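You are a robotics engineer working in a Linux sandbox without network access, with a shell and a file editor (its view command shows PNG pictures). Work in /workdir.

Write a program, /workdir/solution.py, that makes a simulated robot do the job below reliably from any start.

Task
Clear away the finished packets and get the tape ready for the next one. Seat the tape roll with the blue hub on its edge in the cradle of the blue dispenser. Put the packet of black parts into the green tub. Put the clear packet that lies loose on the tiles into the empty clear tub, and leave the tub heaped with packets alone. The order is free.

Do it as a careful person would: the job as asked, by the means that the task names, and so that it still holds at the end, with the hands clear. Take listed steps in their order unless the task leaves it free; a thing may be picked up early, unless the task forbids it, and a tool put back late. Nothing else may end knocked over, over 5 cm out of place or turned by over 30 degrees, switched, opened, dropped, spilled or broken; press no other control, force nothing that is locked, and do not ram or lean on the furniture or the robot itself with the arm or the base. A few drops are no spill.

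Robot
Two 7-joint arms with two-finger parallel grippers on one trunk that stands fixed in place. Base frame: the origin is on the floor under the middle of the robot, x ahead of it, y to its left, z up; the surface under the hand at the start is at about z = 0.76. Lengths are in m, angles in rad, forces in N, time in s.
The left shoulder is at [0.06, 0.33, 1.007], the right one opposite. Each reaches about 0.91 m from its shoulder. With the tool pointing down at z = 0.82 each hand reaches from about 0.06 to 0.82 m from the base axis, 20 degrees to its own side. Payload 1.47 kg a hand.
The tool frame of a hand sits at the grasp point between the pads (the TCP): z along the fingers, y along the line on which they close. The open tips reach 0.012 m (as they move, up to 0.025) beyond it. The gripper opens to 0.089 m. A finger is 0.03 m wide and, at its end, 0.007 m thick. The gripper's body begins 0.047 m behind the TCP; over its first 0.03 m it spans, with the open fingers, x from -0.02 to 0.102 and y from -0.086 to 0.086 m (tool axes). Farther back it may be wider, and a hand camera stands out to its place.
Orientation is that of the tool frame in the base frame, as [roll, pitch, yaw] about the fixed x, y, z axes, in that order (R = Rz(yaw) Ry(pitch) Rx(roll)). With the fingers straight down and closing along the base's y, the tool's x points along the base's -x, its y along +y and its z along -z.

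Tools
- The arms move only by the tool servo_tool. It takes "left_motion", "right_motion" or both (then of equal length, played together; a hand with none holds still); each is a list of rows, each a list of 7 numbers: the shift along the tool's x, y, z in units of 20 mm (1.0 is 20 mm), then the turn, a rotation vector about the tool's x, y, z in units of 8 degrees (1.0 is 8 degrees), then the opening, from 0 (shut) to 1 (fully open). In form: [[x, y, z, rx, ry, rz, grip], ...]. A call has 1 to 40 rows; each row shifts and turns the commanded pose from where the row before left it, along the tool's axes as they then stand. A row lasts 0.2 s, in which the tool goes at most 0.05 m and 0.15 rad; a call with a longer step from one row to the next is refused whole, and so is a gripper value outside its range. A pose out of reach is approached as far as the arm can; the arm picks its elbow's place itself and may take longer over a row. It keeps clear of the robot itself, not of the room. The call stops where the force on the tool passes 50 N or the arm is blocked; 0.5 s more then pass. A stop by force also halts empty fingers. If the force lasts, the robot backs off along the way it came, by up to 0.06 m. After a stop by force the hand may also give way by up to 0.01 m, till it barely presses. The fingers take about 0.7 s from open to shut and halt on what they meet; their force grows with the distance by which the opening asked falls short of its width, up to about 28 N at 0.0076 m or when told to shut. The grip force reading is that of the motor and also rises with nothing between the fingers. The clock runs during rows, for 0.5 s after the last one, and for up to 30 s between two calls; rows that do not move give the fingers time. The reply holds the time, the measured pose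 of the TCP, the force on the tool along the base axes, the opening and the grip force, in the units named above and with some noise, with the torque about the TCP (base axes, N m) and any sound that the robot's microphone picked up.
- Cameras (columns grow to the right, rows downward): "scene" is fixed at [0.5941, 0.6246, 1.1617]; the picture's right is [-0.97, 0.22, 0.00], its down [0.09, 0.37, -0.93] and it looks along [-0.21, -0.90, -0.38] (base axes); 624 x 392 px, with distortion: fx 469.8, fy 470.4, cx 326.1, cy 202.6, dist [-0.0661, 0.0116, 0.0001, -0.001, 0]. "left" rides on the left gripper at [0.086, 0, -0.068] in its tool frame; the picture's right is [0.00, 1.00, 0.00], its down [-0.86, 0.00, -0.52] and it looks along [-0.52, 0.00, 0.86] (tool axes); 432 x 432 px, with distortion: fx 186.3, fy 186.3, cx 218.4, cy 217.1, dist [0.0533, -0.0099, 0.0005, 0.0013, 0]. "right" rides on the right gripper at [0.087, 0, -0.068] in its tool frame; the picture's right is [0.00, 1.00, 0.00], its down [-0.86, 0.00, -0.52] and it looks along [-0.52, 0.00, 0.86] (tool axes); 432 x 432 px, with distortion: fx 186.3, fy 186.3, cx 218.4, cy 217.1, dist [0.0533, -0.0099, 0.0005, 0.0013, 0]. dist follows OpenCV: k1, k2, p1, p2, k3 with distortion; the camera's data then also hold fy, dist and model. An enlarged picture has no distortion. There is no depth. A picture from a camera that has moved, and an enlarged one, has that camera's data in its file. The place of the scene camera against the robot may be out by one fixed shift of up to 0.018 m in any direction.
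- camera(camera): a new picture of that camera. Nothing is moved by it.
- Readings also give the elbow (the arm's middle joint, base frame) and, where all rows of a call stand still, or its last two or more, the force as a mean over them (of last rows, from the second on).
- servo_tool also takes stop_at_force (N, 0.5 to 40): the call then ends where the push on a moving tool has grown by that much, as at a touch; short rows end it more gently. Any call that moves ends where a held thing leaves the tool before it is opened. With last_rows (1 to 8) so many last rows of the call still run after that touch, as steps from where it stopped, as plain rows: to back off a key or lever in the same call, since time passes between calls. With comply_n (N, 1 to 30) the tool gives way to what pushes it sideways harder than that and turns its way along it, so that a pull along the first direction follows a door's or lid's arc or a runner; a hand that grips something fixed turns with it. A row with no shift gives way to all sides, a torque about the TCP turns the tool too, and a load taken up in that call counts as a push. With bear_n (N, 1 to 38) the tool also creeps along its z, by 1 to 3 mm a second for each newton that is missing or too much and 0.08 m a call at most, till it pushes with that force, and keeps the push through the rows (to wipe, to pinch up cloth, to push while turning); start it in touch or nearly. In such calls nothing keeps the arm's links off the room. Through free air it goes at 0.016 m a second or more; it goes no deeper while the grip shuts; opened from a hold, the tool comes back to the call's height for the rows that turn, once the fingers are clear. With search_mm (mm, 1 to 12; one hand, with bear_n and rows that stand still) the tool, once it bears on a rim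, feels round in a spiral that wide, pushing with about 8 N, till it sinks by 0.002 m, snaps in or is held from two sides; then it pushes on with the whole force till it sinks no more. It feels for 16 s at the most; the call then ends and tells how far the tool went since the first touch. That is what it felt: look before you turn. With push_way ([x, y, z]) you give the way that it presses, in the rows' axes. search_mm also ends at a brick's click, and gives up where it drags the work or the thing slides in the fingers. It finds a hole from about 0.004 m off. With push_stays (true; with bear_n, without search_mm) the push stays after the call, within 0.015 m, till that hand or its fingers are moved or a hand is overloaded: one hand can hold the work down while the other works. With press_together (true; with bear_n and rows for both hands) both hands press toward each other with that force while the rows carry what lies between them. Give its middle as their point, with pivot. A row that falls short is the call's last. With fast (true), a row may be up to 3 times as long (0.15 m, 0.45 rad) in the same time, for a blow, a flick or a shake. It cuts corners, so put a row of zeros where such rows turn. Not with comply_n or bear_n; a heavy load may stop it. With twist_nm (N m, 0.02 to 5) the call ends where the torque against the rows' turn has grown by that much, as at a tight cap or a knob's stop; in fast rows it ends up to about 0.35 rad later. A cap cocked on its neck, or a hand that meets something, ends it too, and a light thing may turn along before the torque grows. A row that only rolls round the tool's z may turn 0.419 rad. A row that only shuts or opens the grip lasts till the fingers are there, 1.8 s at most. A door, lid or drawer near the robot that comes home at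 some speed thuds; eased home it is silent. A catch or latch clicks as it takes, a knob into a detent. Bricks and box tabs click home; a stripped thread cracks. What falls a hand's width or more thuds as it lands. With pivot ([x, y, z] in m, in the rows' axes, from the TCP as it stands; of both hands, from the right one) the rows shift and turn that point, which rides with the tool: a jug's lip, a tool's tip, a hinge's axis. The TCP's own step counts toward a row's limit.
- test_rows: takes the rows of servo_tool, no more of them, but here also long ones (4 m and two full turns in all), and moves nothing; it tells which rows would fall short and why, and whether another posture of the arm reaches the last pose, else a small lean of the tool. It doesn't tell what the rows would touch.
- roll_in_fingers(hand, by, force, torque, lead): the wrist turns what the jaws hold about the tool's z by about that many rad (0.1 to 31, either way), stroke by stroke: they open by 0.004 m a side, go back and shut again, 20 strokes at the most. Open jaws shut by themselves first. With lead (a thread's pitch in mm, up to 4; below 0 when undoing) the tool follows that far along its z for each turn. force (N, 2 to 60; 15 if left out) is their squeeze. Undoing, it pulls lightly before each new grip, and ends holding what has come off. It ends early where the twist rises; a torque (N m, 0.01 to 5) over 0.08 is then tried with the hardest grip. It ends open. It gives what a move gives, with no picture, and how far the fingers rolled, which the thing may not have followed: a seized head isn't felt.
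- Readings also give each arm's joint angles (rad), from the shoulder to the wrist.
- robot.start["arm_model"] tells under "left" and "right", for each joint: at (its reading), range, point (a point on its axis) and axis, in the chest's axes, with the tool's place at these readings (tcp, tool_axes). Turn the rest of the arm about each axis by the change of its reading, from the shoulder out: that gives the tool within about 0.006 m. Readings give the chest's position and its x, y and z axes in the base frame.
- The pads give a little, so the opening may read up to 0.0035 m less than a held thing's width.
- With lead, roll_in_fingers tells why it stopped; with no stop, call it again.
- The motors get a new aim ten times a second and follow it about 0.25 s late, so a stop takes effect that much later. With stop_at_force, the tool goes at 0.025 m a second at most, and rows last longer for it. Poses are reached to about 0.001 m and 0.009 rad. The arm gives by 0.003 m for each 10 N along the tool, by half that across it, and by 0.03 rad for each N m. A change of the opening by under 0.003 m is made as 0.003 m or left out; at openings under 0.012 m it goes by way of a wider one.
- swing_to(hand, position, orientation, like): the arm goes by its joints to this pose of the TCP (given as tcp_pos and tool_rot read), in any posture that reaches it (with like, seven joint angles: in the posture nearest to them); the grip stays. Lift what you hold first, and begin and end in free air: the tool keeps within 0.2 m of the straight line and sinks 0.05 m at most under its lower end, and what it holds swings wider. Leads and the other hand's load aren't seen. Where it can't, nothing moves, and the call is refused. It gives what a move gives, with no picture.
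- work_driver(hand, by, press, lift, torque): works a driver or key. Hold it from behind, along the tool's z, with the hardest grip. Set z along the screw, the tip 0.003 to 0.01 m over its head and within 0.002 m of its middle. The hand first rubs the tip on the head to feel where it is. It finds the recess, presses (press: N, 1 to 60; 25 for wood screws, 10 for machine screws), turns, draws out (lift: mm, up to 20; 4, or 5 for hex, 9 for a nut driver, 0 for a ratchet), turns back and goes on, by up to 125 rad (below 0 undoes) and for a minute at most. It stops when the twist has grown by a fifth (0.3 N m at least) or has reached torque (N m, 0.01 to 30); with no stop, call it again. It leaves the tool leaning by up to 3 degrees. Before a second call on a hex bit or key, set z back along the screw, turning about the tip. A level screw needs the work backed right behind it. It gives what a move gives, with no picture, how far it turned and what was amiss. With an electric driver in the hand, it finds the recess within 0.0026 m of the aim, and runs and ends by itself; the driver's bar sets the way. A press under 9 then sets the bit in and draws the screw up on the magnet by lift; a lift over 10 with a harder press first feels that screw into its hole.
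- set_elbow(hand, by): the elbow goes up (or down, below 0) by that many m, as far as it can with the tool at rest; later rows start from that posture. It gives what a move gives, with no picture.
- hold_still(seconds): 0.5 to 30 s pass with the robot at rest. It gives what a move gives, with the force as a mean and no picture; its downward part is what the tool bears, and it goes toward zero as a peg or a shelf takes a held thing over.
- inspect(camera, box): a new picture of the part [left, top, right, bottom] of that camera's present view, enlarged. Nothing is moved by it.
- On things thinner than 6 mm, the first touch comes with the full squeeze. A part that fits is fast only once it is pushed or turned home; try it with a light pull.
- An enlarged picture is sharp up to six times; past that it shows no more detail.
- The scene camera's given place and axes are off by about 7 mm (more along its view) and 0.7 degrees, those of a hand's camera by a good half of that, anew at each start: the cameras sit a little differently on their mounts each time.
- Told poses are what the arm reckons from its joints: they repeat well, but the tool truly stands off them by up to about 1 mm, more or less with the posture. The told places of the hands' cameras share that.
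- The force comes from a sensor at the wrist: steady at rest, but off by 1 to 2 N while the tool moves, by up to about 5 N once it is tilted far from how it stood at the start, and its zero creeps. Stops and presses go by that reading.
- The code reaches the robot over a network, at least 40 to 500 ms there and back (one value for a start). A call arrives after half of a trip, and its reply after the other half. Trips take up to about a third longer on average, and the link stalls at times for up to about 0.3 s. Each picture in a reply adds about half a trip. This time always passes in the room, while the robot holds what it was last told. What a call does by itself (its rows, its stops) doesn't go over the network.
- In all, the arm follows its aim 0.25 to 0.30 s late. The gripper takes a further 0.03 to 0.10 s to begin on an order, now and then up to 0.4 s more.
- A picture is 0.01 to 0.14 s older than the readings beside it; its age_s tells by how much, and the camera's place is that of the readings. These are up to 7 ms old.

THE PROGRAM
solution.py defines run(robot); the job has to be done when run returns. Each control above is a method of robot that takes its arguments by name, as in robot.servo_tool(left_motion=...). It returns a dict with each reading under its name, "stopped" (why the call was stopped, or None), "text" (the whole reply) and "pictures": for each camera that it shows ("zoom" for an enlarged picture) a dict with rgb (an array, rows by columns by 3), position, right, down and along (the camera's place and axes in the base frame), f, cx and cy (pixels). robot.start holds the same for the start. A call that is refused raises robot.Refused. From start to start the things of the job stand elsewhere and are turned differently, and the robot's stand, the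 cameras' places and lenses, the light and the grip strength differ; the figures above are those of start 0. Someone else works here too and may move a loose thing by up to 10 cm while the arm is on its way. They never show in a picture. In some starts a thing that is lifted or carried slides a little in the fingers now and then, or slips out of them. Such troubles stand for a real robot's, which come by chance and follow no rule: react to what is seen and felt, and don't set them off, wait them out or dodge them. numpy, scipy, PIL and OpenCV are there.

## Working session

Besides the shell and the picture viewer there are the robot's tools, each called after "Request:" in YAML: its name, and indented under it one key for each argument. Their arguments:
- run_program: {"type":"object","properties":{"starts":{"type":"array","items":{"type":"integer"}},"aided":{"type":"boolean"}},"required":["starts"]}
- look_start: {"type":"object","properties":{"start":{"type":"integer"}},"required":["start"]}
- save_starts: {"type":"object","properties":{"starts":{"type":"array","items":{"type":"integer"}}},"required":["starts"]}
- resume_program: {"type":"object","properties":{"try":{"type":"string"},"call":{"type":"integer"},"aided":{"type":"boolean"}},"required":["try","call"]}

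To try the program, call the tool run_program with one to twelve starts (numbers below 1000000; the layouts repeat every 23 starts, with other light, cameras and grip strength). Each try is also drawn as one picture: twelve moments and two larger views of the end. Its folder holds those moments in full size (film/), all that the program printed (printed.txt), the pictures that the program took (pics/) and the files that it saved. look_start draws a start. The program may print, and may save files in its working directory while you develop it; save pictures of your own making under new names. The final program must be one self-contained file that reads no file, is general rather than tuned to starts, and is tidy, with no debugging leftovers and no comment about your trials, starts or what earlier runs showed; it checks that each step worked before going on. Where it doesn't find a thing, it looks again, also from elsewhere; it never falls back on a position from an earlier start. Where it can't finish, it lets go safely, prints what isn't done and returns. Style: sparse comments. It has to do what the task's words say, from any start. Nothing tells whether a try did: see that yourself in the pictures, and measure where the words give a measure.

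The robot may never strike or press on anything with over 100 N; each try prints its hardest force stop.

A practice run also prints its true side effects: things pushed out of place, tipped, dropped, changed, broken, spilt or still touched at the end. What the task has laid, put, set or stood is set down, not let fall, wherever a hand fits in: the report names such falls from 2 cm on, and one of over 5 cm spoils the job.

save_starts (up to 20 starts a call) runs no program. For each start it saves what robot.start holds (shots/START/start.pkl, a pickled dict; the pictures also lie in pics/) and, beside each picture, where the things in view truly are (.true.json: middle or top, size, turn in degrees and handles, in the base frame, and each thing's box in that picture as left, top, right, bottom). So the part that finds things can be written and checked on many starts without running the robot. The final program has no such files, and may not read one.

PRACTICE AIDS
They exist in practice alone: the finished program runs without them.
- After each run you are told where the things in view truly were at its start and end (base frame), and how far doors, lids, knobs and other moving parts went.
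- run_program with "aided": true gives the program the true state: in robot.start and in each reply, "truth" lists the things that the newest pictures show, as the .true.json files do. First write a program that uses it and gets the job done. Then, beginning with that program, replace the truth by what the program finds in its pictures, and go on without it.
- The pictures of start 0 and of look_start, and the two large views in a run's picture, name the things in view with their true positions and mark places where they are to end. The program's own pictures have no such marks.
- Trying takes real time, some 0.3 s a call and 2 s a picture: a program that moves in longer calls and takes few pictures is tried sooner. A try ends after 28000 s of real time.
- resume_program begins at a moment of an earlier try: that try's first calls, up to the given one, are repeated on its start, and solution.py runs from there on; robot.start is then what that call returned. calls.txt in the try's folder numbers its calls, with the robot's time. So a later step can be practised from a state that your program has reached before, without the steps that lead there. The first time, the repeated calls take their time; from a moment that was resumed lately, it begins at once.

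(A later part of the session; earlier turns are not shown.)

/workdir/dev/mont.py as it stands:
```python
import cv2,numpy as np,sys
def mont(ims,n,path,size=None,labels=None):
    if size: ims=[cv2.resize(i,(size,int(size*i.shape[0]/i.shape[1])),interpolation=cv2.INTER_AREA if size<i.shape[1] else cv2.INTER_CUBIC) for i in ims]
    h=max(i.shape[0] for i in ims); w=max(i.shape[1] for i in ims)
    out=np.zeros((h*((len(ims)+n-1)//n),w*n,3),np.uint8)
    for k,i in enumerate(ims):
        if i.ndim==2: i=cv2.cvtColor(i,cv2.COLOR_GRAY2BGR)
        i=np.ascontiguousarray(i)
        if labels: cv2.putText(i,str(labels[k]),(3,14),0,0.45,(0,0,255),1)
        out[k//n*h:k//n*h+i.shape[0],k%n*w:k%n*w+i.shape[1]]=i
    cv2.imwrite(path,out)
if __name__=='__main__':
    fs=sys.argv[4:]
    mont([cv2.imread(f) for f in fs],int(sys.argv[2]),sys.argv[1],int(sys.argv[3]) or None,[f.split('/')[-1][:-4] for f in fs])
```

```bash
cd /workdir/dev && cat p3_flat.py p3_solid.py
```

```text
# ---------------------------------------------------------------- finding packets and tubs

def ramp(value, low, high):
    return np.clip((value - low) / (high - low), 0, 1)


def tints(rgb):
    """Lightness, yellowness and greenness in log units, in which shade changes only the first."""
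    r, g, b = np.moveaxis(np.log(rgb + 5), -1, 0)
    return np.dstack([(r + g + b) / 3, (r + g) / 2 - b, g - (r + b) / 2]).astype(np.float32)


def against_tiles(tint, seen, cell):
    """The tints less those of the bare tiles round about."""
    bright = seen & (tint[..., 0] > np.percentile(tint[seen][:, 0], 70) - 0.35)
    overall = np.array([np.percentile(tint[bright][:, k], q) for k, q in enumerate((60, 35, 40))], np.float32)
    tiles, window = overall, (int(0.12 / cell) | 1,) * 2
    for slack in (0.035, 0.022, 0.018):
        off = tint - tiles
        bare = seen & (off[..., 0] > -10 * slack) & (off[..., 1] < slack) & (off[..., 1] > -0.12)
        sums = np.dstack([tint, np.ones_like(tint[..., 0])]) * bare[..., None]
        sums = cv2.blur(cv2.blur(sums, window), window)
        tiles = (sums[..., :3] + 0.01 * overall) / (sums[..., 3:] + 0.01)
    return tint - tiles


def materials(rgb, seen, cell):
    """How much each cell looks like each kind of surface, from 0 to 1."""
    light, yellow, green = np.moveaxis(against_tiles(tints(cv2.GaussianBlur(rgb, (0, 0), 0.8)), seen, cell), -1, 0)
    green = ramp(green - 0.5 * np.maximum(yellow, 0), 0.1, 0.25)
    plain = (1 - green) * ramp(yellow, -0.45, -0.25)
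    grey = plain * ramp(-yellow, -0.12, -0.06)
    return {
        "green": green,
        "black": grey * ramp(-light, 0.45, 0.85),
        "smoky": grey * ramp(-light, 0.1, 0.25),
        "film": plain * ramp(yellow, 0.05, 0.1),
        "steel": plain * ramp(yellow, 0.02, 0.06) * ramp(-light, 0.15, 0.4),
        "amber": plain * ramp(yellow, 0.17, 0.26),
        "clear": plain * ramp(yellow, 0.008, 0.06),
    }


class Boxes:
    """Means of the materials over boxes that lie, at one heading, about every cell of a grid."""

    def __init__(self, maps, seen, grid, yaw):
        self.maps, self.cell, self.n = maps, grid.cell, grid.n
        self.warp = cv2.getRotationMatrix2D(((grid.n - 1) / 2,) * 2, np.degrees(yaw), 1)
        self.pad = int(0.11 / grid.cell)
        self.seen = seen.astype(np.float32)
        self.sums = {}

    def total(self, name, x0, x1, y0, y1):
        if name not in self.sums:
            image = cv2.warpAffine(self.seen * self.maps.get(name, 1), self.warp, (self.n, self.n))
            self.sums[name] = cv2.integral(np.pad(image, self.pad), sdepth=cv2.CV_32F)
        x0, x1, y0, y1 = (self.pad + int(round(v / self.cell + 0.5)) for v in (x0, x1, y0, y1))
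        s, n = self.sums[name], self.n
        strip = s[y1:y1 + n] - s[y0:y0 + n]
        return (strip[:, x1:x1 + n] - strip[:, x0:x0 + n]) / ((x1 - x0) * (y1 - y0))

    def mean(self, name, box, unseen):
        share = self.total("seen", *box)
        fill = np.maximum(0.4 - share, 0)
        return (self.total(name, *box) + unseen * fill) / (share + fill)

    def inside(self, name, length, width):
        return self.mean(name, (-length / 2, length / 2, -width / 2, width / 2), 0)

    def sides(self, name, length, width, start, end, unseen):
        """Four strips along a rectangle's sides, from start to end outside it."""
        a, b = length / 2, width / 2
        u, v = a - 0.012, b - 0.012
        strips = [(a + start, a + end, -v, v), (-a - end, -a - start, -v, v),
                  (-u, u, b + start, b + end), (-u, u, -b - end, -b - start)]
        return np.array([self.mean(name, strip, unseen) for strip in strips])

    def outline(self, name, length, width, band, gap=0.0):
        steps = (self.sides(name, length, width, -band - gap, -gap, 0.5)
                 - self.sides(name, length, width, gap, band + gap, 0.25))
        return 0.75 * steps.mean(0) + 0.25 * steps.min(0)


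def like_black_packet(b):
    around = b.sides("black", 0.11, 0.06, 0.004, 0.02, 0.3)
    core = 0.5 * b.inside("black", 0.08, 0.02) + 0.5 * b.inside("black", 0.085, 0.045) - around.max(0)
    return core * (0.8 + 0.5 * b.outline("smoky", 0.128, 0.074, 0.012))


def like_clear_packet(b):
    around = b.sides("film", 0.118, 0.056, 0.004, 0.018, 0.3)
    body = b.inside("film", 0.115, 0.052) - 0.6 * around.mean(0) - 0.4 * around.max(0)
    return (body - 0.7 * b.inside("amber", 0.115, 0.052)) * (0.4 + 0.6 * ramp(b.inside("steel", 0.08, 0.03), 0.1, 0.5))


def like_green_tub(b):
    return b.outline("green", 0.15, 0.15, 0.012)


def like_clear_tub(b):
    return (b.outline("clear", 0.162, 0.116, 0.008, 0.001) * ramp(b.inside("clear", 0.14, 0.095), 0.1, 0.35)
            - 1.5 * b.inside("amber", 0.15, 0.10))


# Scoring function, height of the outline, turn after which it looks the same, least score.
LOOKS = {
    "black packet": (like_black_packet, 0.012, np.pi, 0.35),
    "clear packet": (like_clear_packet, 0.007, np.pi, 0.35),
    "green tub": (like_green_tub, 0.053, np.pi / 2, 0.45),
    "clear tub": (like_clear_tub, 0.029, np.pi, 0.35),
}


def spot(name, view, near, radius):
    """The best match for a packet or tub within the radius, as (score, place)."""
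    judge, height, period, _ = LOOKS[name]
    grid = Grid(near, radius + 0.11, 0.002 if radius < 0.25 else 0.0035)
    rgb, seen = view.from_above(grid, TABLE + height)
    if seen.sum() * grid.cell ** 2 < 0.005:
        return 0.0, None
    maps = materials(rgb, seen, grid.cell)
    rows, columns = np.indices(seen.shape) - (grid.n - 1) / 2
    allowed = np.hypot(rows, columns) * grid.cell <= radius

    def best_at(yaw):
        boxes = Boxes(maps, seen, grid, yaw)
        _, score, _, cell = cv2.minMaxLoc(judge(boxes) * allowed)
        return score, Place.upright(grid.point(*cv2.invertAffineTransform(boxes.warp) @ [*cell, 1]), yaw)

    _, rough = max(map(best_at, np.arange(0, period, np.pi / 18)), key=lambda found: found[0])
    return max(map(best_at, rough.yaw + np.linspace(-0.12, 0.12, 7)), key=lambda found: found[0])


# ---------------------------------------------------------------- measuring the roll and the dispenser

BLUE, NOTHING, TAPE = 0, 1, 2


class Slab:
    """An outline in a thing's x-z plane, drawn out along its y."""

    def __init__(self, outline, y0, y1, paint=BLUE):
        x, z = np.array(outline, float).T
        self.caps = np.array([np.c_[x, np.full(len(x), y), z] for y in (y0, y1)])
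        self.middle, self.paint = (y0 + y1) / 2, paint
        self.convex = cv2.isContourConvex(np.c_[x, z].astype(np.float32) * 1000)

    def edge_points(self, spacing=0.003):
        ends = [(cap[k - 1], cap[k]) for cap in self.caps for k in range(len(cap))] + list(zip(*self.caps))
        rows = []
        for a, b in ends:
            count = int(np.linalg.norm(b - a) / spacing) + 1
            rows += [[*(a + (b - a) * (k + 0.5) / count), *unit(b - a)] for k in range(count)]
        return rows

    def draw(self, image, view, place, scale):
        uv = (view.project(place.world(self.caps.reshape(-1, 3))) + 0.5) * scale - 0.5
        uv = np.round(uv * 16).astype(np.int32)
        if self.convex:
            faces = [cv2.convexHull(uv)]
        else:
            a, b = np.split(uv, 2)
            faces = [a, b, *np.stack([a, b, np.roll(b, 1, 0), np.roll(a, 1, 0)], 1)]
        for face in faces:
            cv2.fillPoly(image, [face], self.paint, shift=4)


def disc(radius, y0, y1, paint=BLUE, corners=64):
    angles = np.linspace(0, 2 * np.pi, corners, endpoint=False)
    return Slab(radius * np.c_[np.cos(angles), np.sin(angles)], y0, y1, paint)


WALL = np.array([(-113, 0), (-118, 50), (-114, 71), (-96, 71), (-66, 52), (-58, 50), (-50, 51), (-17, 62),
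                 (-4.5, 64.8), (-4.5, 54.5), (4.5, 54.5), (4.5, 64.8), (13, 64.5), (30, 59), (49, 36), (52, 0)]) / 1000
BODY = np.array([(-113, 0), (-118, 50), (-117, 75), (-100, 75), (-96, 69), (-66, 50), (-46, 48), (-44, 10),
                 (46, 10), (47, 25), (50, 25), (51, 0)]) / 1000
TAPE_HALF, AXLE_RADIUS, WALL_IN, WALL_OUT = 0.008, 0.0035, 0.0145, 0.028
MODELS = {
    "dispenser": [Slab(WALL, -WALL_OUT, -WALL_IN), Slab(BODY, -WALL_IN, WALL_IN), Slab(WALL, WALL_IN, WALL_OUT)],
    "roll": [disc(AXLE_RADIUS, -AXLE_HALF, -HUB_HALF, corners=16), disc(HUB_RADIUS, -HUB_HALF, -TAPE_HALF),
             disc(ROLL_RADIUS, -TAPE_HALF, TAPE_HALF, TAPE),
             disc(HUB_RADIUS, TAPE_HALF, HUB_HALF), disc(AXLE_RADIUS, HUB_HALF, AXLE_HALF, corners=16)],
}
EDGES = {name: np.array([row for slab in slabs for row in slab.edge_points()]) for name, slabs in MODELS.items()}
# How far a fit may take each of a thing's three shifts and three turns from the guess.
PLAY = {"dispenser": [0.02, 0.02, 1e-6, 1e-6, 1e-6, 0.2], "roll": [0.02, 0.02, 0.02, 0.3, 1e-6, 0.3]}
MOUNT_PLAY = [0.004, 0.004, 0.004, 0.007, 0.007, 0.007]


def render(view, scene, scale=1):
    """The paint that each pixel should show."""
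    image = np.full(view.size[::-1] * scale, NOTHING, np.uint8)
    eye = view.camera.p
    for name in sorted(scene):
        side = scene[name].local(eye)[1]
        for slab in sorted(MODELS[name], key=lambda s: -abs(s.middle - side)):
            slab.draw(image, view, scene[name], scale)
    if len(scene) == 2:
        eye_side, roll_side = scene["dispenser"].local(np.array([eye, scene["roll"].p]))[:, 1]
        for slab in MODELS["dispenser"][::2]:
            if (slab.middle - eye_side) * (slab.middle - roll_side) < 0:
                slab.draw(image, view, scene["dispenser"], scale)
    return image


def paints(view):
    """The paint that each pixel does show, graded from BLUE through NOTHING to TAPE."""
    if view.paints is None:
        light, yellow, green = np.moveaxis(tints(cv2.GaussianBlur(view.rgb, (0, 0), 0.7)), -1, 0)
        yellow = yellow - view.arm.white
        view.paints = ramp(yellow, -0.5, -0.15) + ramp(yellow, 0.06, 0.2) * ramp(-green, -0.35, -0.25)
    return view.paints


def sample(image, uv, interpolation=cv2.INTER_LINEAR):
    uv = uv.astype(np.float32)
    return cv2.remap(image, uv[..., 0], uv[..., 1], interpolation, borderMode=cv2.BORDER_REPLICATE)


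def match_outline(view, scene, name, reach):
    """Pairs points of a thing's outline with the edges found near them: points, normals, pixels, found."""
    place, edges = scene[name], EDGES[name]
    uv = view.project(place.world(edges[:, :3]))
    along = view.project(place.world(edges[:, :3] + 1e-4 * edges[:, 3:])) - uv
    normal = along[:, ::-1] * [1, -1] / (np.linalg.norm(along, axis=1, keepdims=True) + 1e-9)
    beside = uv[:, None] + normal[:, None] * np.array([-0.6, 0.6, -3, 3])[:, None]
    drawn = sample(render(view, scene, 4), (beside + 0.5) * 4 - 0.5, cv2.INTER_NEAREST).astype(int)
    rise = np.sign(drawn[:, 1] - drawn[:, 0])
    keep = (rise != 0) & (drawn[:, :2] == drawn[:, 2:]).all(1) & ((uv > 5) & (uv < view.size - 6)).all(1)
    keep &= sample(view.unblocked(), beside, cv2.INTER_NEAREST).all(1)
    if not keep.any():
        return None
    uv, normal = uv[keep], normal[keep] * rise[keep, None]

    span = max(3, int(reach * view.f / view.in_camera(place.p)[0, 2]))
    offsets = np.arange(-span - 3, span + 4)
    profile = sample(paints(view), uv[:, None] + normal[:, None] * offsets[:, None])
    low, high = np.sort(drawn[keep, :2], axis=1).T[..., None]
    profile = (np.clip(profile, low, high) - low) / (high - low)
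    step = (profile[:, 6:] + profile[:, 5:-1] + profile[:, 4:-2] - profile[:, 2:-4] - profile[:, 1:-5] - profile[:, :-6]) / 3
    pick = np.argmax(step * (1 - 0.3 * abs(offsets[3:-3]) / span), axis=1)
    found = step[np.arange(len(pick)), pick] > 0.35
    pixels = uv + normal * offsets[3:-3][pick, None]

    # The edge lies where the colours on its two sides are mixed half and half.
    for _ in range(2):
        colours = sample(view.rgb, pixels[:, None] + normal[:, None] * np.arange(-3, 4)[:, None])
        change = colours[:, -1:] - colours[:, :1]
        mixed = ((colours - colours[:, :1]) * change).sum(2) / ((change ** 2).sum(2) + 1)
        pixels = pixels + normal * (3.5 - np.clip(mixed, 0, 1).sum(1, keepdims=True))
    return edges[keep, :3], normal, pixels, found


def fit(name, views, scene, play=None, calibrate=False, reaches=(0.012, 0.008, 0.005, 0.003, 0.002, 0.001)):
    """Draws a thing's outline onto its edges in the views; gives its place and the share that matches."""
    arm, guess = views[0].arm, scene[name]
    mount_before = arm.mount
    sigma = np.array([*(play or PLAY[name]), *(MOUNT_PLAY if calibrate else [])])
    x = np.r_[np.zeros(6), arm.mount][:len(sigma)] / sigma

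    def placed(x):
        if calibrate:
            arm.mount = (x * sigma)[6:]
        return guess.nudged(x * sigma)

    def misses(x):
        place = placed(x)
        return np.concatenate([((view.project(place.world(points)) - pixels) * normal).sum(1)
                               * view.in_camera(guess.p)[0, 2] / view.f
                               for view, (points, normal, pixels, _) in matches])

    for reach in reaches:
        matches = [(view, match_outline(view, {**scene, name: placed(x)}, name, reach)) for view in views]
        matches = [pair for pair in matches if pair[1] is not None]
        if sum(len(match[0]) for _, match in matches) < 20:
            arm.mount = mount_before
            return guess, 0.0
        found = np.concatenate([match[3] for _, match in matches])
        for _ in range(4):
            miss = misses(x)
            J = np.array([misses(x + 0.01 * e) - miss for e in np.eye(len(x))]).T / 0.01
            weight = found / (1 + (miss / (0.3 * reach)) ** 2) ** 2 / 0.001 ** 2
            x = x - np.linalg.solve((J.T * weight) @ J + np.eye(len(x)), (J.T * weight) @ miss + x)
    share = np.mean(found & (abs(misses(x)) < max(0.001, reaches[-1] / 2)))
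    return placed(x), share


def guesses(name, view, pixel):
    yaws = np.arange(0, 2 * np.pi, np.pi / 8)
    if name == "dispenser":
        middle = view.on_plane(pixel, TABLE + 0.035)
        return [Place.upright(middle + 0.033 * heading(yaw), yaw) for yaw in yaws]
    on_edge = [Place.upright(view.on_plane(pixel, TABLE + ROLL_RADIUS), yaw, TABLE + ROLL_RADIUS) for yaw in yaws[:8]]
    lying = at_height(view.on_plane(pixel, TABLE + 0.033), TABLE + AXLE_HALF)
    return on_edge + [Place(lying, turn(yaw * UP) @ turn([np.pi / 2 - 0.23, 0, 0])) for yaw in yaws[::2]]


def climb(score, place):
    """Slides and turns a place on the table for as long as its score grows."""
    best = score(place)
    for step in (0.012, 0.006, 0.003):
        moves = [sign * step * np.array(m) for m in ((1, 0, 0), (0, 1, 0), (0, 0, 15)) for sign in (-1, 1)]
        for _ in range(6):
            tried = [Place(place.p + [x, y, 0], turn(yaw * UP) @ place.R) for x, y, yaw in moves]
            scores = [score(p) for p in tried]
            if max(scores) <= best:
                break
            best, place = max(scores), tried[int(np.argmax(scores))]
    return best, place


def search(name, view, scene, near, radius):
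    """Rough places for the roll or the dispenser among the blue patches of a view, as (score, place)."""
    others = {key: place for key, place in scene.items() if key != name}
    taken = cv2.dilate((render(view, others) != NOTHING).astype(np.uint8), np.ones((5, 5), np.uint8))
    free = (view.unblocked() > 0) & (taken == 0)
    blue = np.maximum(1 - paints(view), 0) * free
    bridge = np.ones((int(0.025 * view.f / (view.camera.p[2] - TABLE)) | 1,) * 2, np.uint8)
    count, labels = cv2.connectedComponents(cv2.dilate((blue > 0.5).astype(np.uint8), bridge))
    results = []
    for label in range(1, count):
        patch = blue * (labels == label)
        moments = cv2.moments(patch)
        pixel = np.array([moments["m10"], moments["m01"]]) / moments["m00"]
        middle = view.on_plane(pixel, TABLE + 0.04)
        area = moments["m00"] * (view.in_camera(middle)[0, 2] / view.f) ** 2
        if apart(middle, near) > radius or area < (0.006 if name == "dispenser" else 0.0003):
            continue

        def score(place):
            drawn = (render(view, {name: place}) == BLUE) & free
            return 2 * patch[drawn].sum() / (moments["m00"] + drawn.sum())

        results += [climb(score, place) for place in sorted(guesses(name, view, pixel), key=score)[-4:]]
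    return sorted(results, key=lambda found: -found[0])
```

```bash
cd /workdir/dev && cat p4_arm.py collect.py off.py
```

```text
# ---------------------------------------------------------------- reach and clearance

def fingertip(width):
    """How far the tips reach beyond the TCP; the fingers swing forward as they shut."""
    return np.sqrt(0.055 ** 2 - (width / 2 - 0.009) ** 2) - 0.030


def stretch(side, pose):
    """Distance from the shoulder to the wrist; the arm is straight at 0.649."""
    z = pose.R[:, 2]
    to_flange = pose.p - 0.247 * z - SHOULDER[side]
    along = to_flange @ z
    return np.hypot(along, np.linalg.norm(to_flange - along * z) - 0.076)


def outward(side, p):
    return heading(bearing(p - SHOULDER[side]))


def within_reach(side, pose):
    while stretch(side, pose) > 0.63 and apart(pose.p, SHOULDER[side]) > 0.3:
        pose = pose.shifted(-0.005 * outward(side, pose.p))
    return pose


def easy_yaw(side, p):
    """The yaw at which the last joint is in the middle of its range."""
    return bearing(p - SHOULDER[side]) + SIGN[side] * (np.pi - 0.15)


def yaws_like(side, p, yaw, period):
    middle = easy_yaw(side, p)
    options = middle + wrap(yaw - middle, period) + period * np.arange(-4, 5)
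    return options[abs(options - middle) < 2.6]


def hand_points(width):
    half = [(0.015, width / 2, fingertip(width)), (0.015, width / 2 + 0.007, fingertip(width)),
            (0.015, width / 2 + 0.014, 0.0), (0.015, width / 2 + 0.024, -0.025),
            (0.02, width / 2 + 0.042, -0.047), (0.038, 0.06, -0.075), (0.056, 0.015, -0.075)]
    points = [(sx * x, sy * y, z) for x, y, z in half for sx, sy in product((-1, 1), repeat=2)]
    return np.array(points + [(x, y, -0.047) for x in (0.07, 0.102) for y in (-0.02, 0.02)])


def gap_to(name, place, points):
    q = place.local(np.atleast_2d(points))
    if name == "roll":
        out = np.c_[np.hypot(q[:, 0], q[:, 2]) - ROLL_RADIUS, abs(q[:, 1]) - AXLE_HALF]
    else:
        length, width, height = SIZE[name]
        middle = -0.033 if name == "dispenser" else 0.0
        out = np.c_[abs(q[:, 0] - middle) - length / 2, abs(q[:, 1]) - width / 2, q[:, 2] - height]
    return (np.linalg.norm(np.maximum(out, 0), axis=1) + np.minimum(out.max(1), 0)).min()


def clearance(pose, width, obstacles):
    points = pose.p + hand_points(width) @ pose.R.T
    gaps = [gap_to(name, place, points) for name, place in obstacles.items()]
    gaps += [np.hypot(*(points - s)[:, :2].T).min() - 0.11 for s in SHOULDER.values()]
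    return min(gaps)


def awkwardness(side, pose, width, obstacles, lift=0.0):
    """Cost of working at a pose; 10 or more rules it out."""
    reach = max(stretch(side, pose), stretch(side, pose.shifted(lift * UP)))
    gap = clearance(pose, width, obstacles)
    camera = pose.p + 0.1 * pose.R[:, 0]
    return (10 * (reach > 0.641 or gap < 0.002) + 60 * max(0, reach - 0.625) + 150 * max(0, 0.025 - gap)
            + 15 * max(0, camera[0] - 0.78) + 1.5 * max(0, abs(pose.yaw - easy_yaw(side, pose.p)) - 2.0))


# ---------------------------------------------------------------- arms

class Arm:
    def __init__(self, robot, side):
        self.robot, self.side = robot, side
        self.mount = np.zeros(6)
        self.opening = OPEN
        self.read(robot.start)

    def read(self, reply):
        side = self.side
        R = Rotation.from_euler("xyz", reply[f"{side}_tool_rot"]).as_matrix()
        lean = R[:2, 2] / np.sinc(np.arccos(np.clip(-R[2, 2], -1, 1)) / np.pi)
        yaw = bearing(-turn([-lean[1], lean[0], 0]) @ R[:, 0])
        wound = SIGN[side] * (reply[f"{side}_joint angles"][6] + np.pi - 0.5)
        self.pose = Pose(np.array(reply[f"{side}_tcp_pos"]), wound + wrap(yaw - wound, 2 * np.pi), lean)
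        self.width = reply[f"{side}_width"]

    def rows(self, waypoints, step):
        rows, start = [], self.pose
        for goal in waypoints:
            angle = abs(goal.yaw - start.yaw) + np.linalg.norm(goal.lean - start.lean)
            count = int(max(np.linalg.norm(goal.p - start.p) / step, angle / 0.14)) + 1
            poses = [Pose(*(a + (b - a) * k / count for a, b in zip(start, goal))) for k in range(count + 1)]
            for a, b in zip(poses, poses[1:]):
                spin = Rotation.from_matrix(a.R.T @ b.R).as_rotvec() / np.radians(8)
                rows.append([*((b.p - a.p) @ a.R / 0.02).tolist(), *spin.tolist(), self.opening / OPEN])
            start = goal
        return rows

    def send(self, rows, **options):
        for first in range(0, len(rows), 40):
            reply = self.robot.servo_tool(**{f"{self.side}_motion": rows[first:first + 40]}, **options)
            self.read(reply)
            if reply["stopped"]:
                return reply["stopped"]
        return None

    def move(self, *waypoints, step=0.04):
        stopped = self.send(self.rows(waypoints, step))
        if stopped:
            raise Setback(stopped)

    def feel(self, goal, force, step=0.003):
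        """Goes toward the goal and ends at the first touch."""
        stopped = self.send(self.rows([goal], step), stop_at_force=force)
        if stopped and "left the tool" in stopped:
            raise Setback(stopped)

    def settle(self, goal, tolerance=0.002):
        for _ in range(3):
            if np.linalg.norm(self.pose.p - goal.p) + 0.08 * abs(self.pose.R - goal.R).max() < tolerance:
                return
            self.move(goal, step=0.02)
        if np.linalg.norm(self.pose.p - goal.p) > 0.004 or abs(self.pose.R - goal.R).max() > 0.04:
            raise Setback(f"the {self.side} hand falls short of its goal")

    def travel(self, goal, height=CARRY, step=0.04):
        """Goes over the things on the table, rising first and sinking last."""
        route = []
        if self.pose.p[2] < height - 0.004:
            route.append(within_reach(self.side, self.pose.at(height)))
        if goal.p[2] < height - 0.004:
            route.append(within_reach(self.side, goal.at(height)))
        self.move(*route, goal, step=step)

    def jaws(self, opening):
        self.opening = float(np.clip(opening, 0, OPEN))
        self.send([[0, 0, 0, 0, 0, 0, self.opening / OPEN]] * 3)

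    def park(self):
        p = np.array([0.33, SIGN[self.side] * 0.52, 1.08])
        if np.linalg.norm(self.pose.p - p) > 0.03:
            self.travel(Pose(p, np.clip(self.pose.yaw, *(easy_yaw(self.side, p) + [-2.4, 2.4]))))

    def look(self, at=None, radius=None):
        """A picture from the hand's camera, enlarged about a point if one is given."""
        if at is None:
            picture = self.robot.camera(camera=self.side)["pictures"][self.side]
        else:
            lens = View(self.robot.start["pictures"][self.side], start_pose(self.robot, self.side), self)
            lens.tool = Place(self.pose.p, self.pose.R)
            half = np.clip(radius * lens.f / max(lens.in_camera(at)[0, 2], 0.05), 36, 215)
            u, v = np.clip(lens.project(at)[0], half, lens.size - half)
            box = [int(u - half), int(v - half), int(u + half), int(v + half)]
            picture = self.robot.inspect(camera=self.side, box=box)["pictures"]["zoom"]
        return View(picture, Place(self.pose.p, self.pose.R), self)


def start_pose(robot, side):
    R = Rotation.from_euler("xyz", robot.start[f"{side}_tool_rot"]).as_matrix()
    return Place(np.array(robot.start[f"{side}_tcp_pos"]), R)


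import pickle
NAMES={'sleeve packet':('black packet',np.pi/2),'clear tab packet':('clear packet',0),'green tub':('green tub',0),'clear five-packet tub':('clear tub',np.pi/2)}
def true_places(truth):
    out={}
    for t in truth:
        if t['name'] in NAMES:
            n,off=NAMES[t['name']]
            if 'yaw' in t: yaw=np.radians(t['yaw'])+off
            else:
                c=np.array([v for k,v in t.items() if 'corner' in k][0])[:,:2]; c=c-c.mean(0); yaw=bearing(np.linalg.svd(c)[2][0])
            out[n]=Place.upright(t['centre'],yaw)
        elif t['name']=='tape dispenser cradle':
            yaw=np.radians(t['yaw'])+np.pi; out['dispenser']=Place.upright(np.array(t['top'])+0.001*heading(yaw),yaw)
        elif t['name']=='tape roll':
            out['roll']=Place.upright(t['centre'],np.radians(t['yaw']),t['centre'][2])
    return out
class Logger:
    def __init__(s,robot): s.r=robot; s.start=robot.start; s.Refused=robot.Refused; s.log=[]; s.tag=''; s.last=robot.start; s.T=true_places(robot.start.get('truth',[]))
    def __getattr__(s,name):
        def call(**kw):
            rep=getattr(s.r,name)(**kw)
            if 'time_s' in rep: s.last=rep
            if rep.get('truth'):
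                new=true_places(rep['truth'])
                for n in new:
                    if n in s.T and apart(new[n].p,s.T[n].p)>0.012 and not s.tag.startswith(('held','in ')): print('MOVED',n,s.T[n].p,new[n].p,'at',s.tag)
                s.T.update(new)
            if name in('camera','inspect'):
                side=kw['camera']; pic=list(rep['pictures'].values())[0]
                s.log.append(dict(tag=s.tag,side=side,pic=pic,tcp=s.last[side+'_tcp_pos'],rot=s.last[side+'_tool_rot'],width=s.last[side+'_width'],truth=rep.get('truth'),t=s.last['time_s']))
            return rep
        return call
def run(robot):
    robot=Logger(robot)
    try: collect(robot)
    except Setback as e: print('SETBACK',robot.tag,e)
    finally: pickle.dump(robot.log,open('log.pkl','wb'))
def collect(robot):
    rng=np.random.default_rng(); T=robot.T
    arms={s:Arm(robot,s) for s in('left','right')}; R=arms['right']; L=arms['left']
    robot.tag='survey'
    L.travel(Pose(np.array([0.5,0.17,1.08]),0.3)); R.travel(Pose(np.array([0.5,-0.27,1.08]),-0.3)); L.look(); R.look()
    L.park(); robot.tag='dispenser'
    d=T['dispenser']; mid=d.world([-0.033,0,0.04])+rng.normal(0,0.003,3)
    for yaw in (-0.4,-1.571,-3.0,-4.712):
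        R.travel(within_reach('right',Pose(at_height(mid+0.03*heading(yaw),0.96),yaw))); R.look(mid,0.115)
    def obst(*skip): return {n:p for n,p in T.items() if n not in skip}
    def best(side,p,yaw,period,z,width,obstacles,lift):
        opts=[Pose(at_height(p,z),y,l*outward(side,p)[:2]) for y in yaws_like(side,p,yaw,period) for l in np.arange(0,0.6,0.06)]
        cost=[awkwardness(side,o,width,obstacles,lift)+4*np.linalg.norm(o.lean)+0.05*abs(o.yaw-arms[side].pose.yaw) for o in opts]
        return min(cost),opts[int(np.argmin(cost))]
    for name,tub in TUB_FOR.items():
        per=np.pi/2 if tub=='green tub' else np.pi
        plan=lambda s:(best(s,T[name].p,T[name].yaw,np.pi,0.787,OPEN,obst(name),0.06),best(s,T[tub].p,T[tub].yaw,per,0.792,0.03,obst(name,tub),0.06))
        side=min(arms,key=lambda s:sum(c for c,_ in plan(s))+0.3*(s=='left')); A=arms[side]
        arms['left' if side=='right' else 'right'].park()
        (c1,g),(c2,_)=plan(side); print(name,side,round(c1,2),round(c2,2),'gap',round(clearance(g,OPEN,obst(name)),3))
        A.opening=OPEN
        for k in range(3):
            g=plan(side)[0][1]
            robot.tag='over '+name; A.travel(within_reach(side,Pose(at_height(g.p,0.95),g.yaw))); A.look(); A.look(T[name].p,0.11)
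            if apart(T[name].p,g.p)>0.01: continue
            robot.tag='low '+name; A.travel(g.at(0.85)); A.look()
            if apart(T[name].p,g.p)<0.01: break
        low=min((hand_points(w)[:8]@g.R.T)[:,2].min() for w in(OPEN,0.06,0.03,0))
        A.feel(g.at(TABLE+0.0015-low),5,0.01); robot.tag='at '+name; A.look(); A.jaws(0); print(' w',A.width)
        robot.tag='held '+name
        try:
            for k in range(3):
                g=plan(side)[1][1]
                A.travel(within_reach(side,g.at(CARRY)),step=0.03); A.look(); A.travel(g.at(0.86)); A.look()
                if apart(T[tub].p,g.p)<0.01: break
                print('TUB MOVED')
            A.move(g.at(0.83)); A.feel(g.at(0.78),2.5); print(' down',A.pose.p[2]); A.jaws(A.width+0.025)
        except Setback as e: print('SETBACK',name,e,A.pose.p)
        A.move(A.pose.at(max(0.86,A.pose.p[2]))); A.opening=OPEN
        robot.tag='in '+tub; A.travel(within_reach(side,Pose(at_height(A.pose.p+0.03*heading(A.pose.yaw),0.95),A.pose.yaw))); A.look(); A.look(T[tub].p,0.12)
    L.park(); A=R; A.opening=0.066
    for k in range(3):
        r=T['roll']; c,g=best('right',r.p,r.yaw,np.pi,0.85,0.066,obst('roll'),0.08); g=g._replace(lean=np.zeros(2)).placing(AXLE_IN_HAND,r.p)
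        robot.tag='over roll'; A.travel(within_reach('right',g.at(0.98)),0.93); A.look(); A.look(T['roll'].p,0.08)
        robot.tag='low roll'; A.travel(g.at(0.91)); A.look(T['roll'].p,0.06)
        if apart(T['roll'].p,r.p)<0.003: break
    A.move(g); robot.tag='at roll'; A.look(r.p,0.06); A.jaws(0); print('roll',round(c,2),'w',A.width)
    robot.tag='held roll'
    def axle(): return A.pose.p+A.pose.R@AXLE_IN_HAND
    try:
        A.move(A.pose.shifted(0.08*UP),step=0.02); A.look(axle(),0.06)
        d=T['dispenser']
        opts=[Pose(0,y,l*heading(d.yaw)[:2]).placing(AXLE_IN_HAND,at_height(d.p,0.885)) for y in yaws_like('right',d.p,d.yaw,np.pi) for l in np.arange(-0.36,0.37,0.06)]
        g=min(opts,key=lambda o:awkwardness('right',o,0.04,{})+3*np.linalg.norm(o.lean)+0.1*abs(o.yaw-A.pose.yaw))
        A.travel(g.shifted([-0.075,0,0]),step=0.03); A.look(axle(),0.06); A.look()
        rel=(T['roll'].p-A.pose.p)@A.pose.R; print(' rel',rel.round(4),'yaw',round(g.yaw,2),g.lean.round(2))
        d=T['dispenser']; g=g.placing(rel,at_height(d.p,0.885)); A.move(g); A.settle(g,0.001); A.look(axle(),0.06)
        A.feel(g.shifted(-0.075*UP),4); z=(A.pose.p+A.pose.R@rel)[2]; print(' axle z',round(z,4)); A.jaws(0.045); A.move(A.pose.shifted(0.05*UP))
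    except Setback as e:
        print('SETBACK roll',e,A.pose.p); robot.hold_still(seconds=3); A.look()
    robot.tag='in dispenser'; A.opening=OPEN
    for yaw,back in((A.pose.yaw,0.03),(-0.5,-0.03)):
        A.travel(within_reach('right',Pose(at_height(T['roll'].p+back*heading(yaw),0.96),yaw)),0.93); A.look(T['roll'].p,0.09)
    print(' roll end',T['roll'].p)
    robot.tag='in survey'; R.travel(Pose(np.array([0.5,-0.27,1.08]),-0.3)); L.travel(Pose(np.array([0.5,0.17,1.08]),0.3)); L.look(); R.look()
import sys,glob,pickle,os,time
sys.path.insert(0,'/workdir/dev')
from mont import mont
src=''.join(open(f).read() for f in sorted(glob.glob('/workdir/dev/p[1-4]_*.py')))+open('/workdir/dev/collect.py').read()
exec(compile(src,'all','exec'),globals())
np.set_printoptions(precision=4,suppress=True,linewidth=200)
class FakeArm:
    def __init__(s): s.mount=np.zeros(6); s.width=0.089
def load(path):
    log=pickle.load(open(path,'rb')); arms={'left':FakeArm(),'right':FakeArm()}; out=[]; T={}
    for e in log:
        a=arms[e['side']]; a.width=e['width']
        v=View(e['pic'],Place(np.array(e['tcp']),Rotation.from_euler('xyz',e['rot']).as_matrix()),a)
        if e['truth']: T={**T,**true_places(e['truth'])}
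        v.tag=e['tag']; v.T=T; v.side=e['side']; v.truth=e['truth']; v.zoom=v.dist is None or not np.any(v.dist); v.t=e['t']; out.append(v)
    for sd,a in arms.items():
        v=[v for v in out if v.side==sd and not v.zoom][0]; t=tints(v.rgb)[:216]; a.white=np.median(t[t[...,0]>np.median(t[...,0])][:,1])
    return out
LOGS=sorted(glob.glob('/workdir/runs/*/log.pkl'))
def bgr(a): return np.clip(a,0,255).astype(np.uint8)[...,::-1].copy()
def gray(a,lo,hi): return (np.clip((a-lo)/(hi-lo),0,1)*255).astype(np.uint8)
def nm(p): return p.split('/')[-2]

def overlay(v,scene,gain=1.0):
    im=bgr(255*(v.rgb/255)**0.75); r=render(v,scene)
    e=cv2.morphologyEx(r,cv2.MORPH_GRADIENT,np.ones((2,2),np.uint8))>0; im[e]=(0,0,255); return im
```

```bash
cd /workdir/dev && cat p1_head.py p2_view.py; cat evalcal.py evalflat.py mont.py; ls ..
```

```text
"""Clears two packets into their tubs and seats a tape roll in its dispenser."""
from collections import namedtuple
from itertools import product

import cv2
import numpy as np
from scipy.spatial.transform import Rotation

TABLE = 0.76
UP = np.array([0.0, 0.0, 1.0])
SHOULDER = {"left": np.array([0.06, 0.33, 1.007]), "right": np.array([0.06, -0.33, 1.007])}
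SIGN = {"left": 1, "right": -1}
OPEN = 0.089
CARRY = 0.915

ROLL_RADIUS, HUB_RADIUS, HUB_HALF, AXLE_HALF = 0.046, 0.039, 0.0135, 0.021
SEAT = TABLE + 0.058
AXLE_IN_HAND = np.array([0.008, 0.0, 0.045])

# Length along the thing's heading, width, height.
SIZE = {
    "black packet": (0.132, 0.078, 0.030),
    "clear packet": (0.128, 0.062, 0.020),
    "green tub": (0.150, 0.150, 0.055),
    "clear tub": (0.162, 0.116, 0.030),
    "dispenser": (0.170, 0.056, 0.076),
}
TUB_FOR = {"black packet": "green tub", "clear packet": "clear tub"}


class Setback(Exception):
    """A step did not work out and has to be taken up anew."""


def unit(v):
    return np.asarray(v, float) / np.linalg.norm(v)


def heading(yaw):
    return np.array([np.cos(yaw), np.sin(yaw), 0.0])


def bearing(v):
    return np.arctan2(v[1], v[0])


def turn(rotvec):
    return cv2.Rodrigues(np.asarray(rotvec, float))[0]


def wrap(angle, period):
    return (angle + period / 2) % period - period / 2


def at_height(p, z):
    return np.array([p[0], p[1], z])


def apart(a, b):
    return np.hypot(a[0] - b[0], a[1] - b[1])


class Pose(namedtuple("Pose", "p yaw lean", defaults=[np.zeros(2)])):
    """A tool pose: yaw is where the camera looks, lean where the fingers point off the vertical."""

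    @property
    def R(self):
        return turn([self.lean[1], -self.lean[0], 0]) @ turn(self.yaw * UP) @ np.diag([-1.0, 1, -1])

    def shifted(self, by):
        return self._replace(p=self.p + by)

    def at(self, z):
        return self._replace(p=at_height(self.p, z))

    def placing(self, tool_point, where):
        return self._replace(p=where - self.R @ tool_point)


class Place(namedtuple("Place", "p R")):
    """Where a thing is. Its y axis is the roll's axle; the dispenser's origin is under its notches."""

    @classmethod
    def upright(cls, p, yaw, z=TABLE):
        return cls(at_height(p, z), turn(yaw * UP))

    @property
    def yaw(self):
        return bearing(self.R[:, 1]) - np.pi / 2

    def world(self, points):
        return self.p + np.asarray(points) @ self.R.T

    def local(self, points):
        return (points - self.p) @ self.R

    def nudged(self, step):
        return Place(self.world(step[:3]), self.R @ turn(step[3:6]))


def standing(roll):
    return abs(roll.R[2, 1]) < 0.5


# ---------------------------------------------------------------- pictures

class View:
    """A picture from a hand's camera, seen through that arm's present estimate of the camera's mount."""

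    def __init__(self, picture, tool, arm):
        self.rgb = np.asarray(picture["rgb"], np.float32)
        self.size = np.array(self.rgb.shape[1::-1])
        self.f, self.centre = picture["f"], np.array([picture["cx"], picture["cy"]])
        self.dist = picture.get("dist")
        axes = np.array([picture["right"], picture["down"], picture["along"]]).T
        self.lens = Place(tool.local(np.array(picture["position"])), tool.R.T @ axes)
        self.tool, self.arm, self.width = tool, arm, arm.width
        self.paints = None

    @property
    def camera(self):
        lens = self.lens.nudged(self.arm.mount)
        return Place(self.tool.world(lens.p), self.tool.R @ lens.R)

    def in_camera(self, points):
        return self.camera.local(np.atleast_2d(points))

    def project(self, points):
        q = self.in_camera(points)
        xy = np.clip(q[:, :2] / np.maximum(q[:, 2:], 1e-3), -20, 20)
        if self.dist is not None:
            k1, k2, p1, p2 = self.dist[:4]
            r2 = np.minimum((xy ** 2).sum(1, keepdims=True), 3.0)
            xy = xy * (1 + k1 * r2 + k2 * r2 ** 2 + 2 * (xy @ [p2, p1])[:, None]) + r2 * [p2, p1]
        return self.centre + self.f * xy

    def on_plane(self, pixel, z):
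        xy = (np.asarray(pixel, float) - self.centre) / self.f
        if self.dist is not None:
            xy = xy / (1 + self.dist[0] * (xy @ xy))
        camera = self.camera
        ray = camera.R @ [*xy, 1.0]
        return camera.p + ray * (z - camera.p[2]) / min(ray[2], -1e-3)

    def fill(self, image, outlines, value):
        for outline in outlines:
            cv2.fillPoly(image, [np.round(self.project(outline) * 16).astype(np.int32)], value, shift=4)

    def unblocked(self, margin=0.003):
        """Marks the pixels that the gripper itself doesn't cover."""
        inner, tip = self.width / 2, fingertip(self.width)
        parts = [[(inner - margin, tip + margin), (inner + 0.007 + margin, tip + margin),
                  (inner + 0.018 + margin, -0.01), (inner - margin, -0.03)],
                 [(inner - margin, -0.005), (inner + 0.02 + margin, -0.005), (inner + 0.046 + margin, -0.05),
                  (0.06, -0.07), (0.0, -0.07), (inner - margin, -0.03)]]
        solids = [[(x, side * y, z) for y, z in part for x in (-0.015, 0.015 + margin)]
                  for part in parts for side in (-1, 1)]
        solids.append(list(product((-0.015, 0.038), (-0.1, 0.1), (-0.08, -0.06 + margin))))
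        free = np.ones(self.rgb.shape[:2], np.uint8)
        for solid in solids:
            hull = cv2.convexHull(self.project(self.tool.world(solid)).astype(np.int32))
            cv2.fillConvexPoly(free, hull, 0)
        return free

    def from_above(self, grid, z, image=None):
        """Resamples the picture onto a level plane; also tells where it shows that plane."""
        uv = self.project(grid.points(z)).astype(np.float32).reshape(grid.n, grid.n, 2)
        image = self.rgb if image is None else image
        seen = cv2.remap(self.unblocked(), uv[..., 0], uv[..., 1], cv2.INTER_NEAREST)
        return cv2.remap(image, uv[..., 0], uv[..., 1], cv2.INTER_LINEAR, borderMode=cv2.BORDER_REPLICATE), seen > 0


class Grid:
    """A square patch of the table; columns run along x and rows along y."""

    def __init__(self, middle, radius, cell):
        self.cell, self.n = cell, int(2 * radius / cell) + 1
        self.corner = np.array(middle[:2]) - cell * (self.n - 1) / 2

    def point(self, column, row):
        return at_height(self.corner + self.cell * np.array([column, row]), TABLE)

    def points(self, z=TABLE):
        rows, columns = np.indices((self.n, self.n)).reshape(2, -1)
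        return np.c_[self.corner + self.cell * np.c_[columns, rows], np.full(rows.size, z)]
exec(open('/workdir/dev/off.py').read())
ims=[]
for p in LOGS:
    V=load(p); D=[v for v in V if v.tag=='dispenser']; T=D[0].T['dispenser']; t0=time.time()
    g=T.nudged(np.array([0.005,-0.004,0,0,0,0.05]))
    pl,sh=fit('dispenser',D,{'dispenser':g},calibrate=True)
    np.save(p[:-7]+'mount.npy',D[0].arm.mount)
    print(nm(p),'share %.2f'%sh,'err',(T.local(pl.p)*1000).round(1)[:2],'yaw %.2f'%np.degrees(wrap(pl.yaw-T.yaw,2*np.pi)),'mount',(D[0].arm.mount*1000).round(1),'white %.2f'%D[0].arm.white,'%.1fs'%(time.time()-t0))
    if len(ims)<4: ims+=[overlay(v,{'dispenser':pl}) for v in D]
mont(ims,4,'/tmp/a.png')
exec(open('/workdir/dev/off.py').read())
from collections import defaultdict
R=defaultdict(list); pat=sys.argv[1] if len(sys.argv)>1 else ''
def add(key,p,v,n,near,rad):
    s,pl=spot(n,v,near,rad); T=v.T[n]
    R[key].append((nm(p),s,apart(pl.p,T.p)*1000 if pl else 999,abs(np.degrees(wrap(pl.yaw-T.yaw,LOOKS[n][2]))) if pl else 99,pl.p[:2] if pl else None))
t0=time.time()
for p in LOGS:
    if pat not in p: continue
    V=load(p)
    if os.path.exists(p[:-7]+'mount.npy'): [v for v in V if v.side=='right'][0].arm.mount=np.load(p[:-7]+'mount.npy')
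    for v in V:
        for n in LOOKS:
            if v.tag=='survey': add((n,'survey',v.side),p,v,n,[0.5,-0.1],0.5)
            elif v.tag in('over '+n,'low '+n): add((n,v.tag.split()[0],v.zoom),p,v,n,v.T[n].p+[0.01,0.02,0],0.14)
            elif 'tub' in n and (v.tag=='in '+n or (v.tag.startswith('held ') and TUB_FOR.get(v.tag[5:])==n)): add((n,v.tag.split()[0],v.zoom,round(v.tool.p[2],1) if v.tag[0]=='i' else v.tool.p[2]>0.88),p,v,n,v.T[n].p+[0.01,0.02,0],0.14)
for k in sorted(R,key=str):
    a=np.array([r[1:4] for r in R[k]]); good=a[:,1]<20
    print(k,'n',len(a),'good',good.sum(),*(('score',np.percentile(a[good,0],[0,50,100]).round(2),'mm',np.percentile(a[good,1],[50,100]).round(1),'deg',np.percentile(a[good,2],[50,100]).round()) if good.any() else ()),'BAD',[(r[0][9:],round(r[1],2)) for r in R[k] if r[2]>=20 and r[1]>0.2])
print(time.time()-t0)
import cv2,numpy as np,sys
def mont(ims,n,path,size=None,labels=None):
    if size: ims=[cv2.resize(i,(size,int(size*i.shape[0]/i.shape[1])),interpolation=cv2.INTER_AREA if size<i.shape[1] else cv2.INTER_CUBIC) for i in ims]
    h=max(i.shape[0] for i in ims); w=max(i.shape[1] for i in ims)
    out=np.zeros((h*((len(ims)+n-1)//n),w*n,3),np.uint8)
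    for k,i in enumerate(ims):
        if i.ndim==2: i=cv2.cvtColor(i,cv2.COLOR_GRAY2BGR)
        i=np.ascontiguousarray(i)
        if labels: cv2.putText(i,str(labels[k]),(3,14),0,0.45,(0,0,255),1)
        out[k//n*h:k//n*h+i.shape[0],k%n*w:k%n*w+i.shape[1]]=i
    cv2.imwrite(path,out)
if __name__=='__main__':
    fs=sys.argv[4:]
    mont([cv2.imread(f) for f in fs],int(sys.argv[2]),sys.argv[1],int(sys.argv[3]) or None,[f.split('/')[-1][:-4] for f in fs])
dev
pics
runs
shots
solution.py
start0
```

View /workdir/start0/pics/000_scene.png

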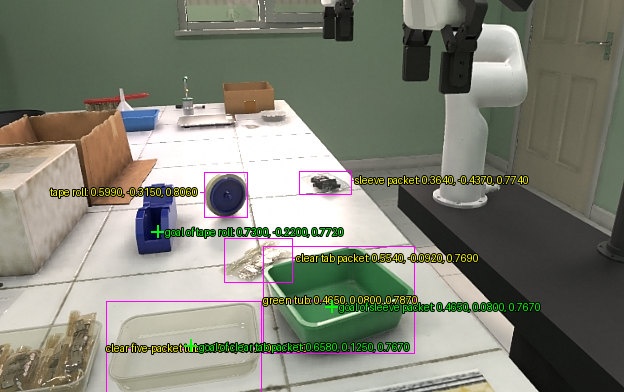

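```bash
cd /workdir/dev && python3 evalcal.py
```

```text
009_start3 share 0.70 err [ 0.9 -0.4] yaw -0.01 mount [ 1.2  0.6 -1.1 -3.1  2.2  1. ] white 0.00 0.2s
010_start0 share 0.62 err [ 0.6 -0.2] yaw -0.35 mount [-2.5 -1.9 -2.9 -0.6 -5.5 -1.8] white -0.00 0.2s
010_start1 share 0.66 err [ 1.  -0.7] yaw -0.19 mount [-0.8 -1.  -2.9 -2.9  1.9  3.2] white 0.15 0.1s
010_start10 share 0.65 err [ 0.3 -0.6] yaw 0.15 mount [ 0.2 -2.3 -6.9 -4.4  3.8  2.1] white 0.03 0.1s
010_start12 share 0.65 err [ 0.5 -1. ] yaw -0.07 mount [-2.8 -0.8  7.8  0.  -4.5 -2. ] white 0.08 0.1s
010_start13 share 0.61 err [ 0.6 -0.2] yaw -0.33 mount [ 0.7  0.4 -4.2 -2.3 -0.  -0.3] white 0.05 0.1s
010_start14 share 0.70 err [ 1. -1.] yaw -0.48 mount [ 1.1  2.3 -3.2 -8.9  4.2  3.2] white 0.04 0.1s
010_start5 share 0.61 err [-0.7 -0.1] yaw -0.15 mount [-0.7  2.8  1.6 -2.9 -1.6 -1.8] white 0.04 0.1s
010_start6 share 0.44 err [0.1 1.2] yaw 0.14 mount [-0.8  5.3 -5.6 -5.   3.1  0.9] white -0.01 0.1s
010_start7 share 0.68 err [-0.  -0.7] yaw 0.14 mount [-0.2  1.8  9.2 -5.5 -1.2  1.5] white 0.11 0.2s
010_start8 share 0.65 err [0.6 0.9] yaw 0.36 mount [-0.4 -1.9 -1.1 -0.7  2.6  1. ] white -0.02 0.2s
```

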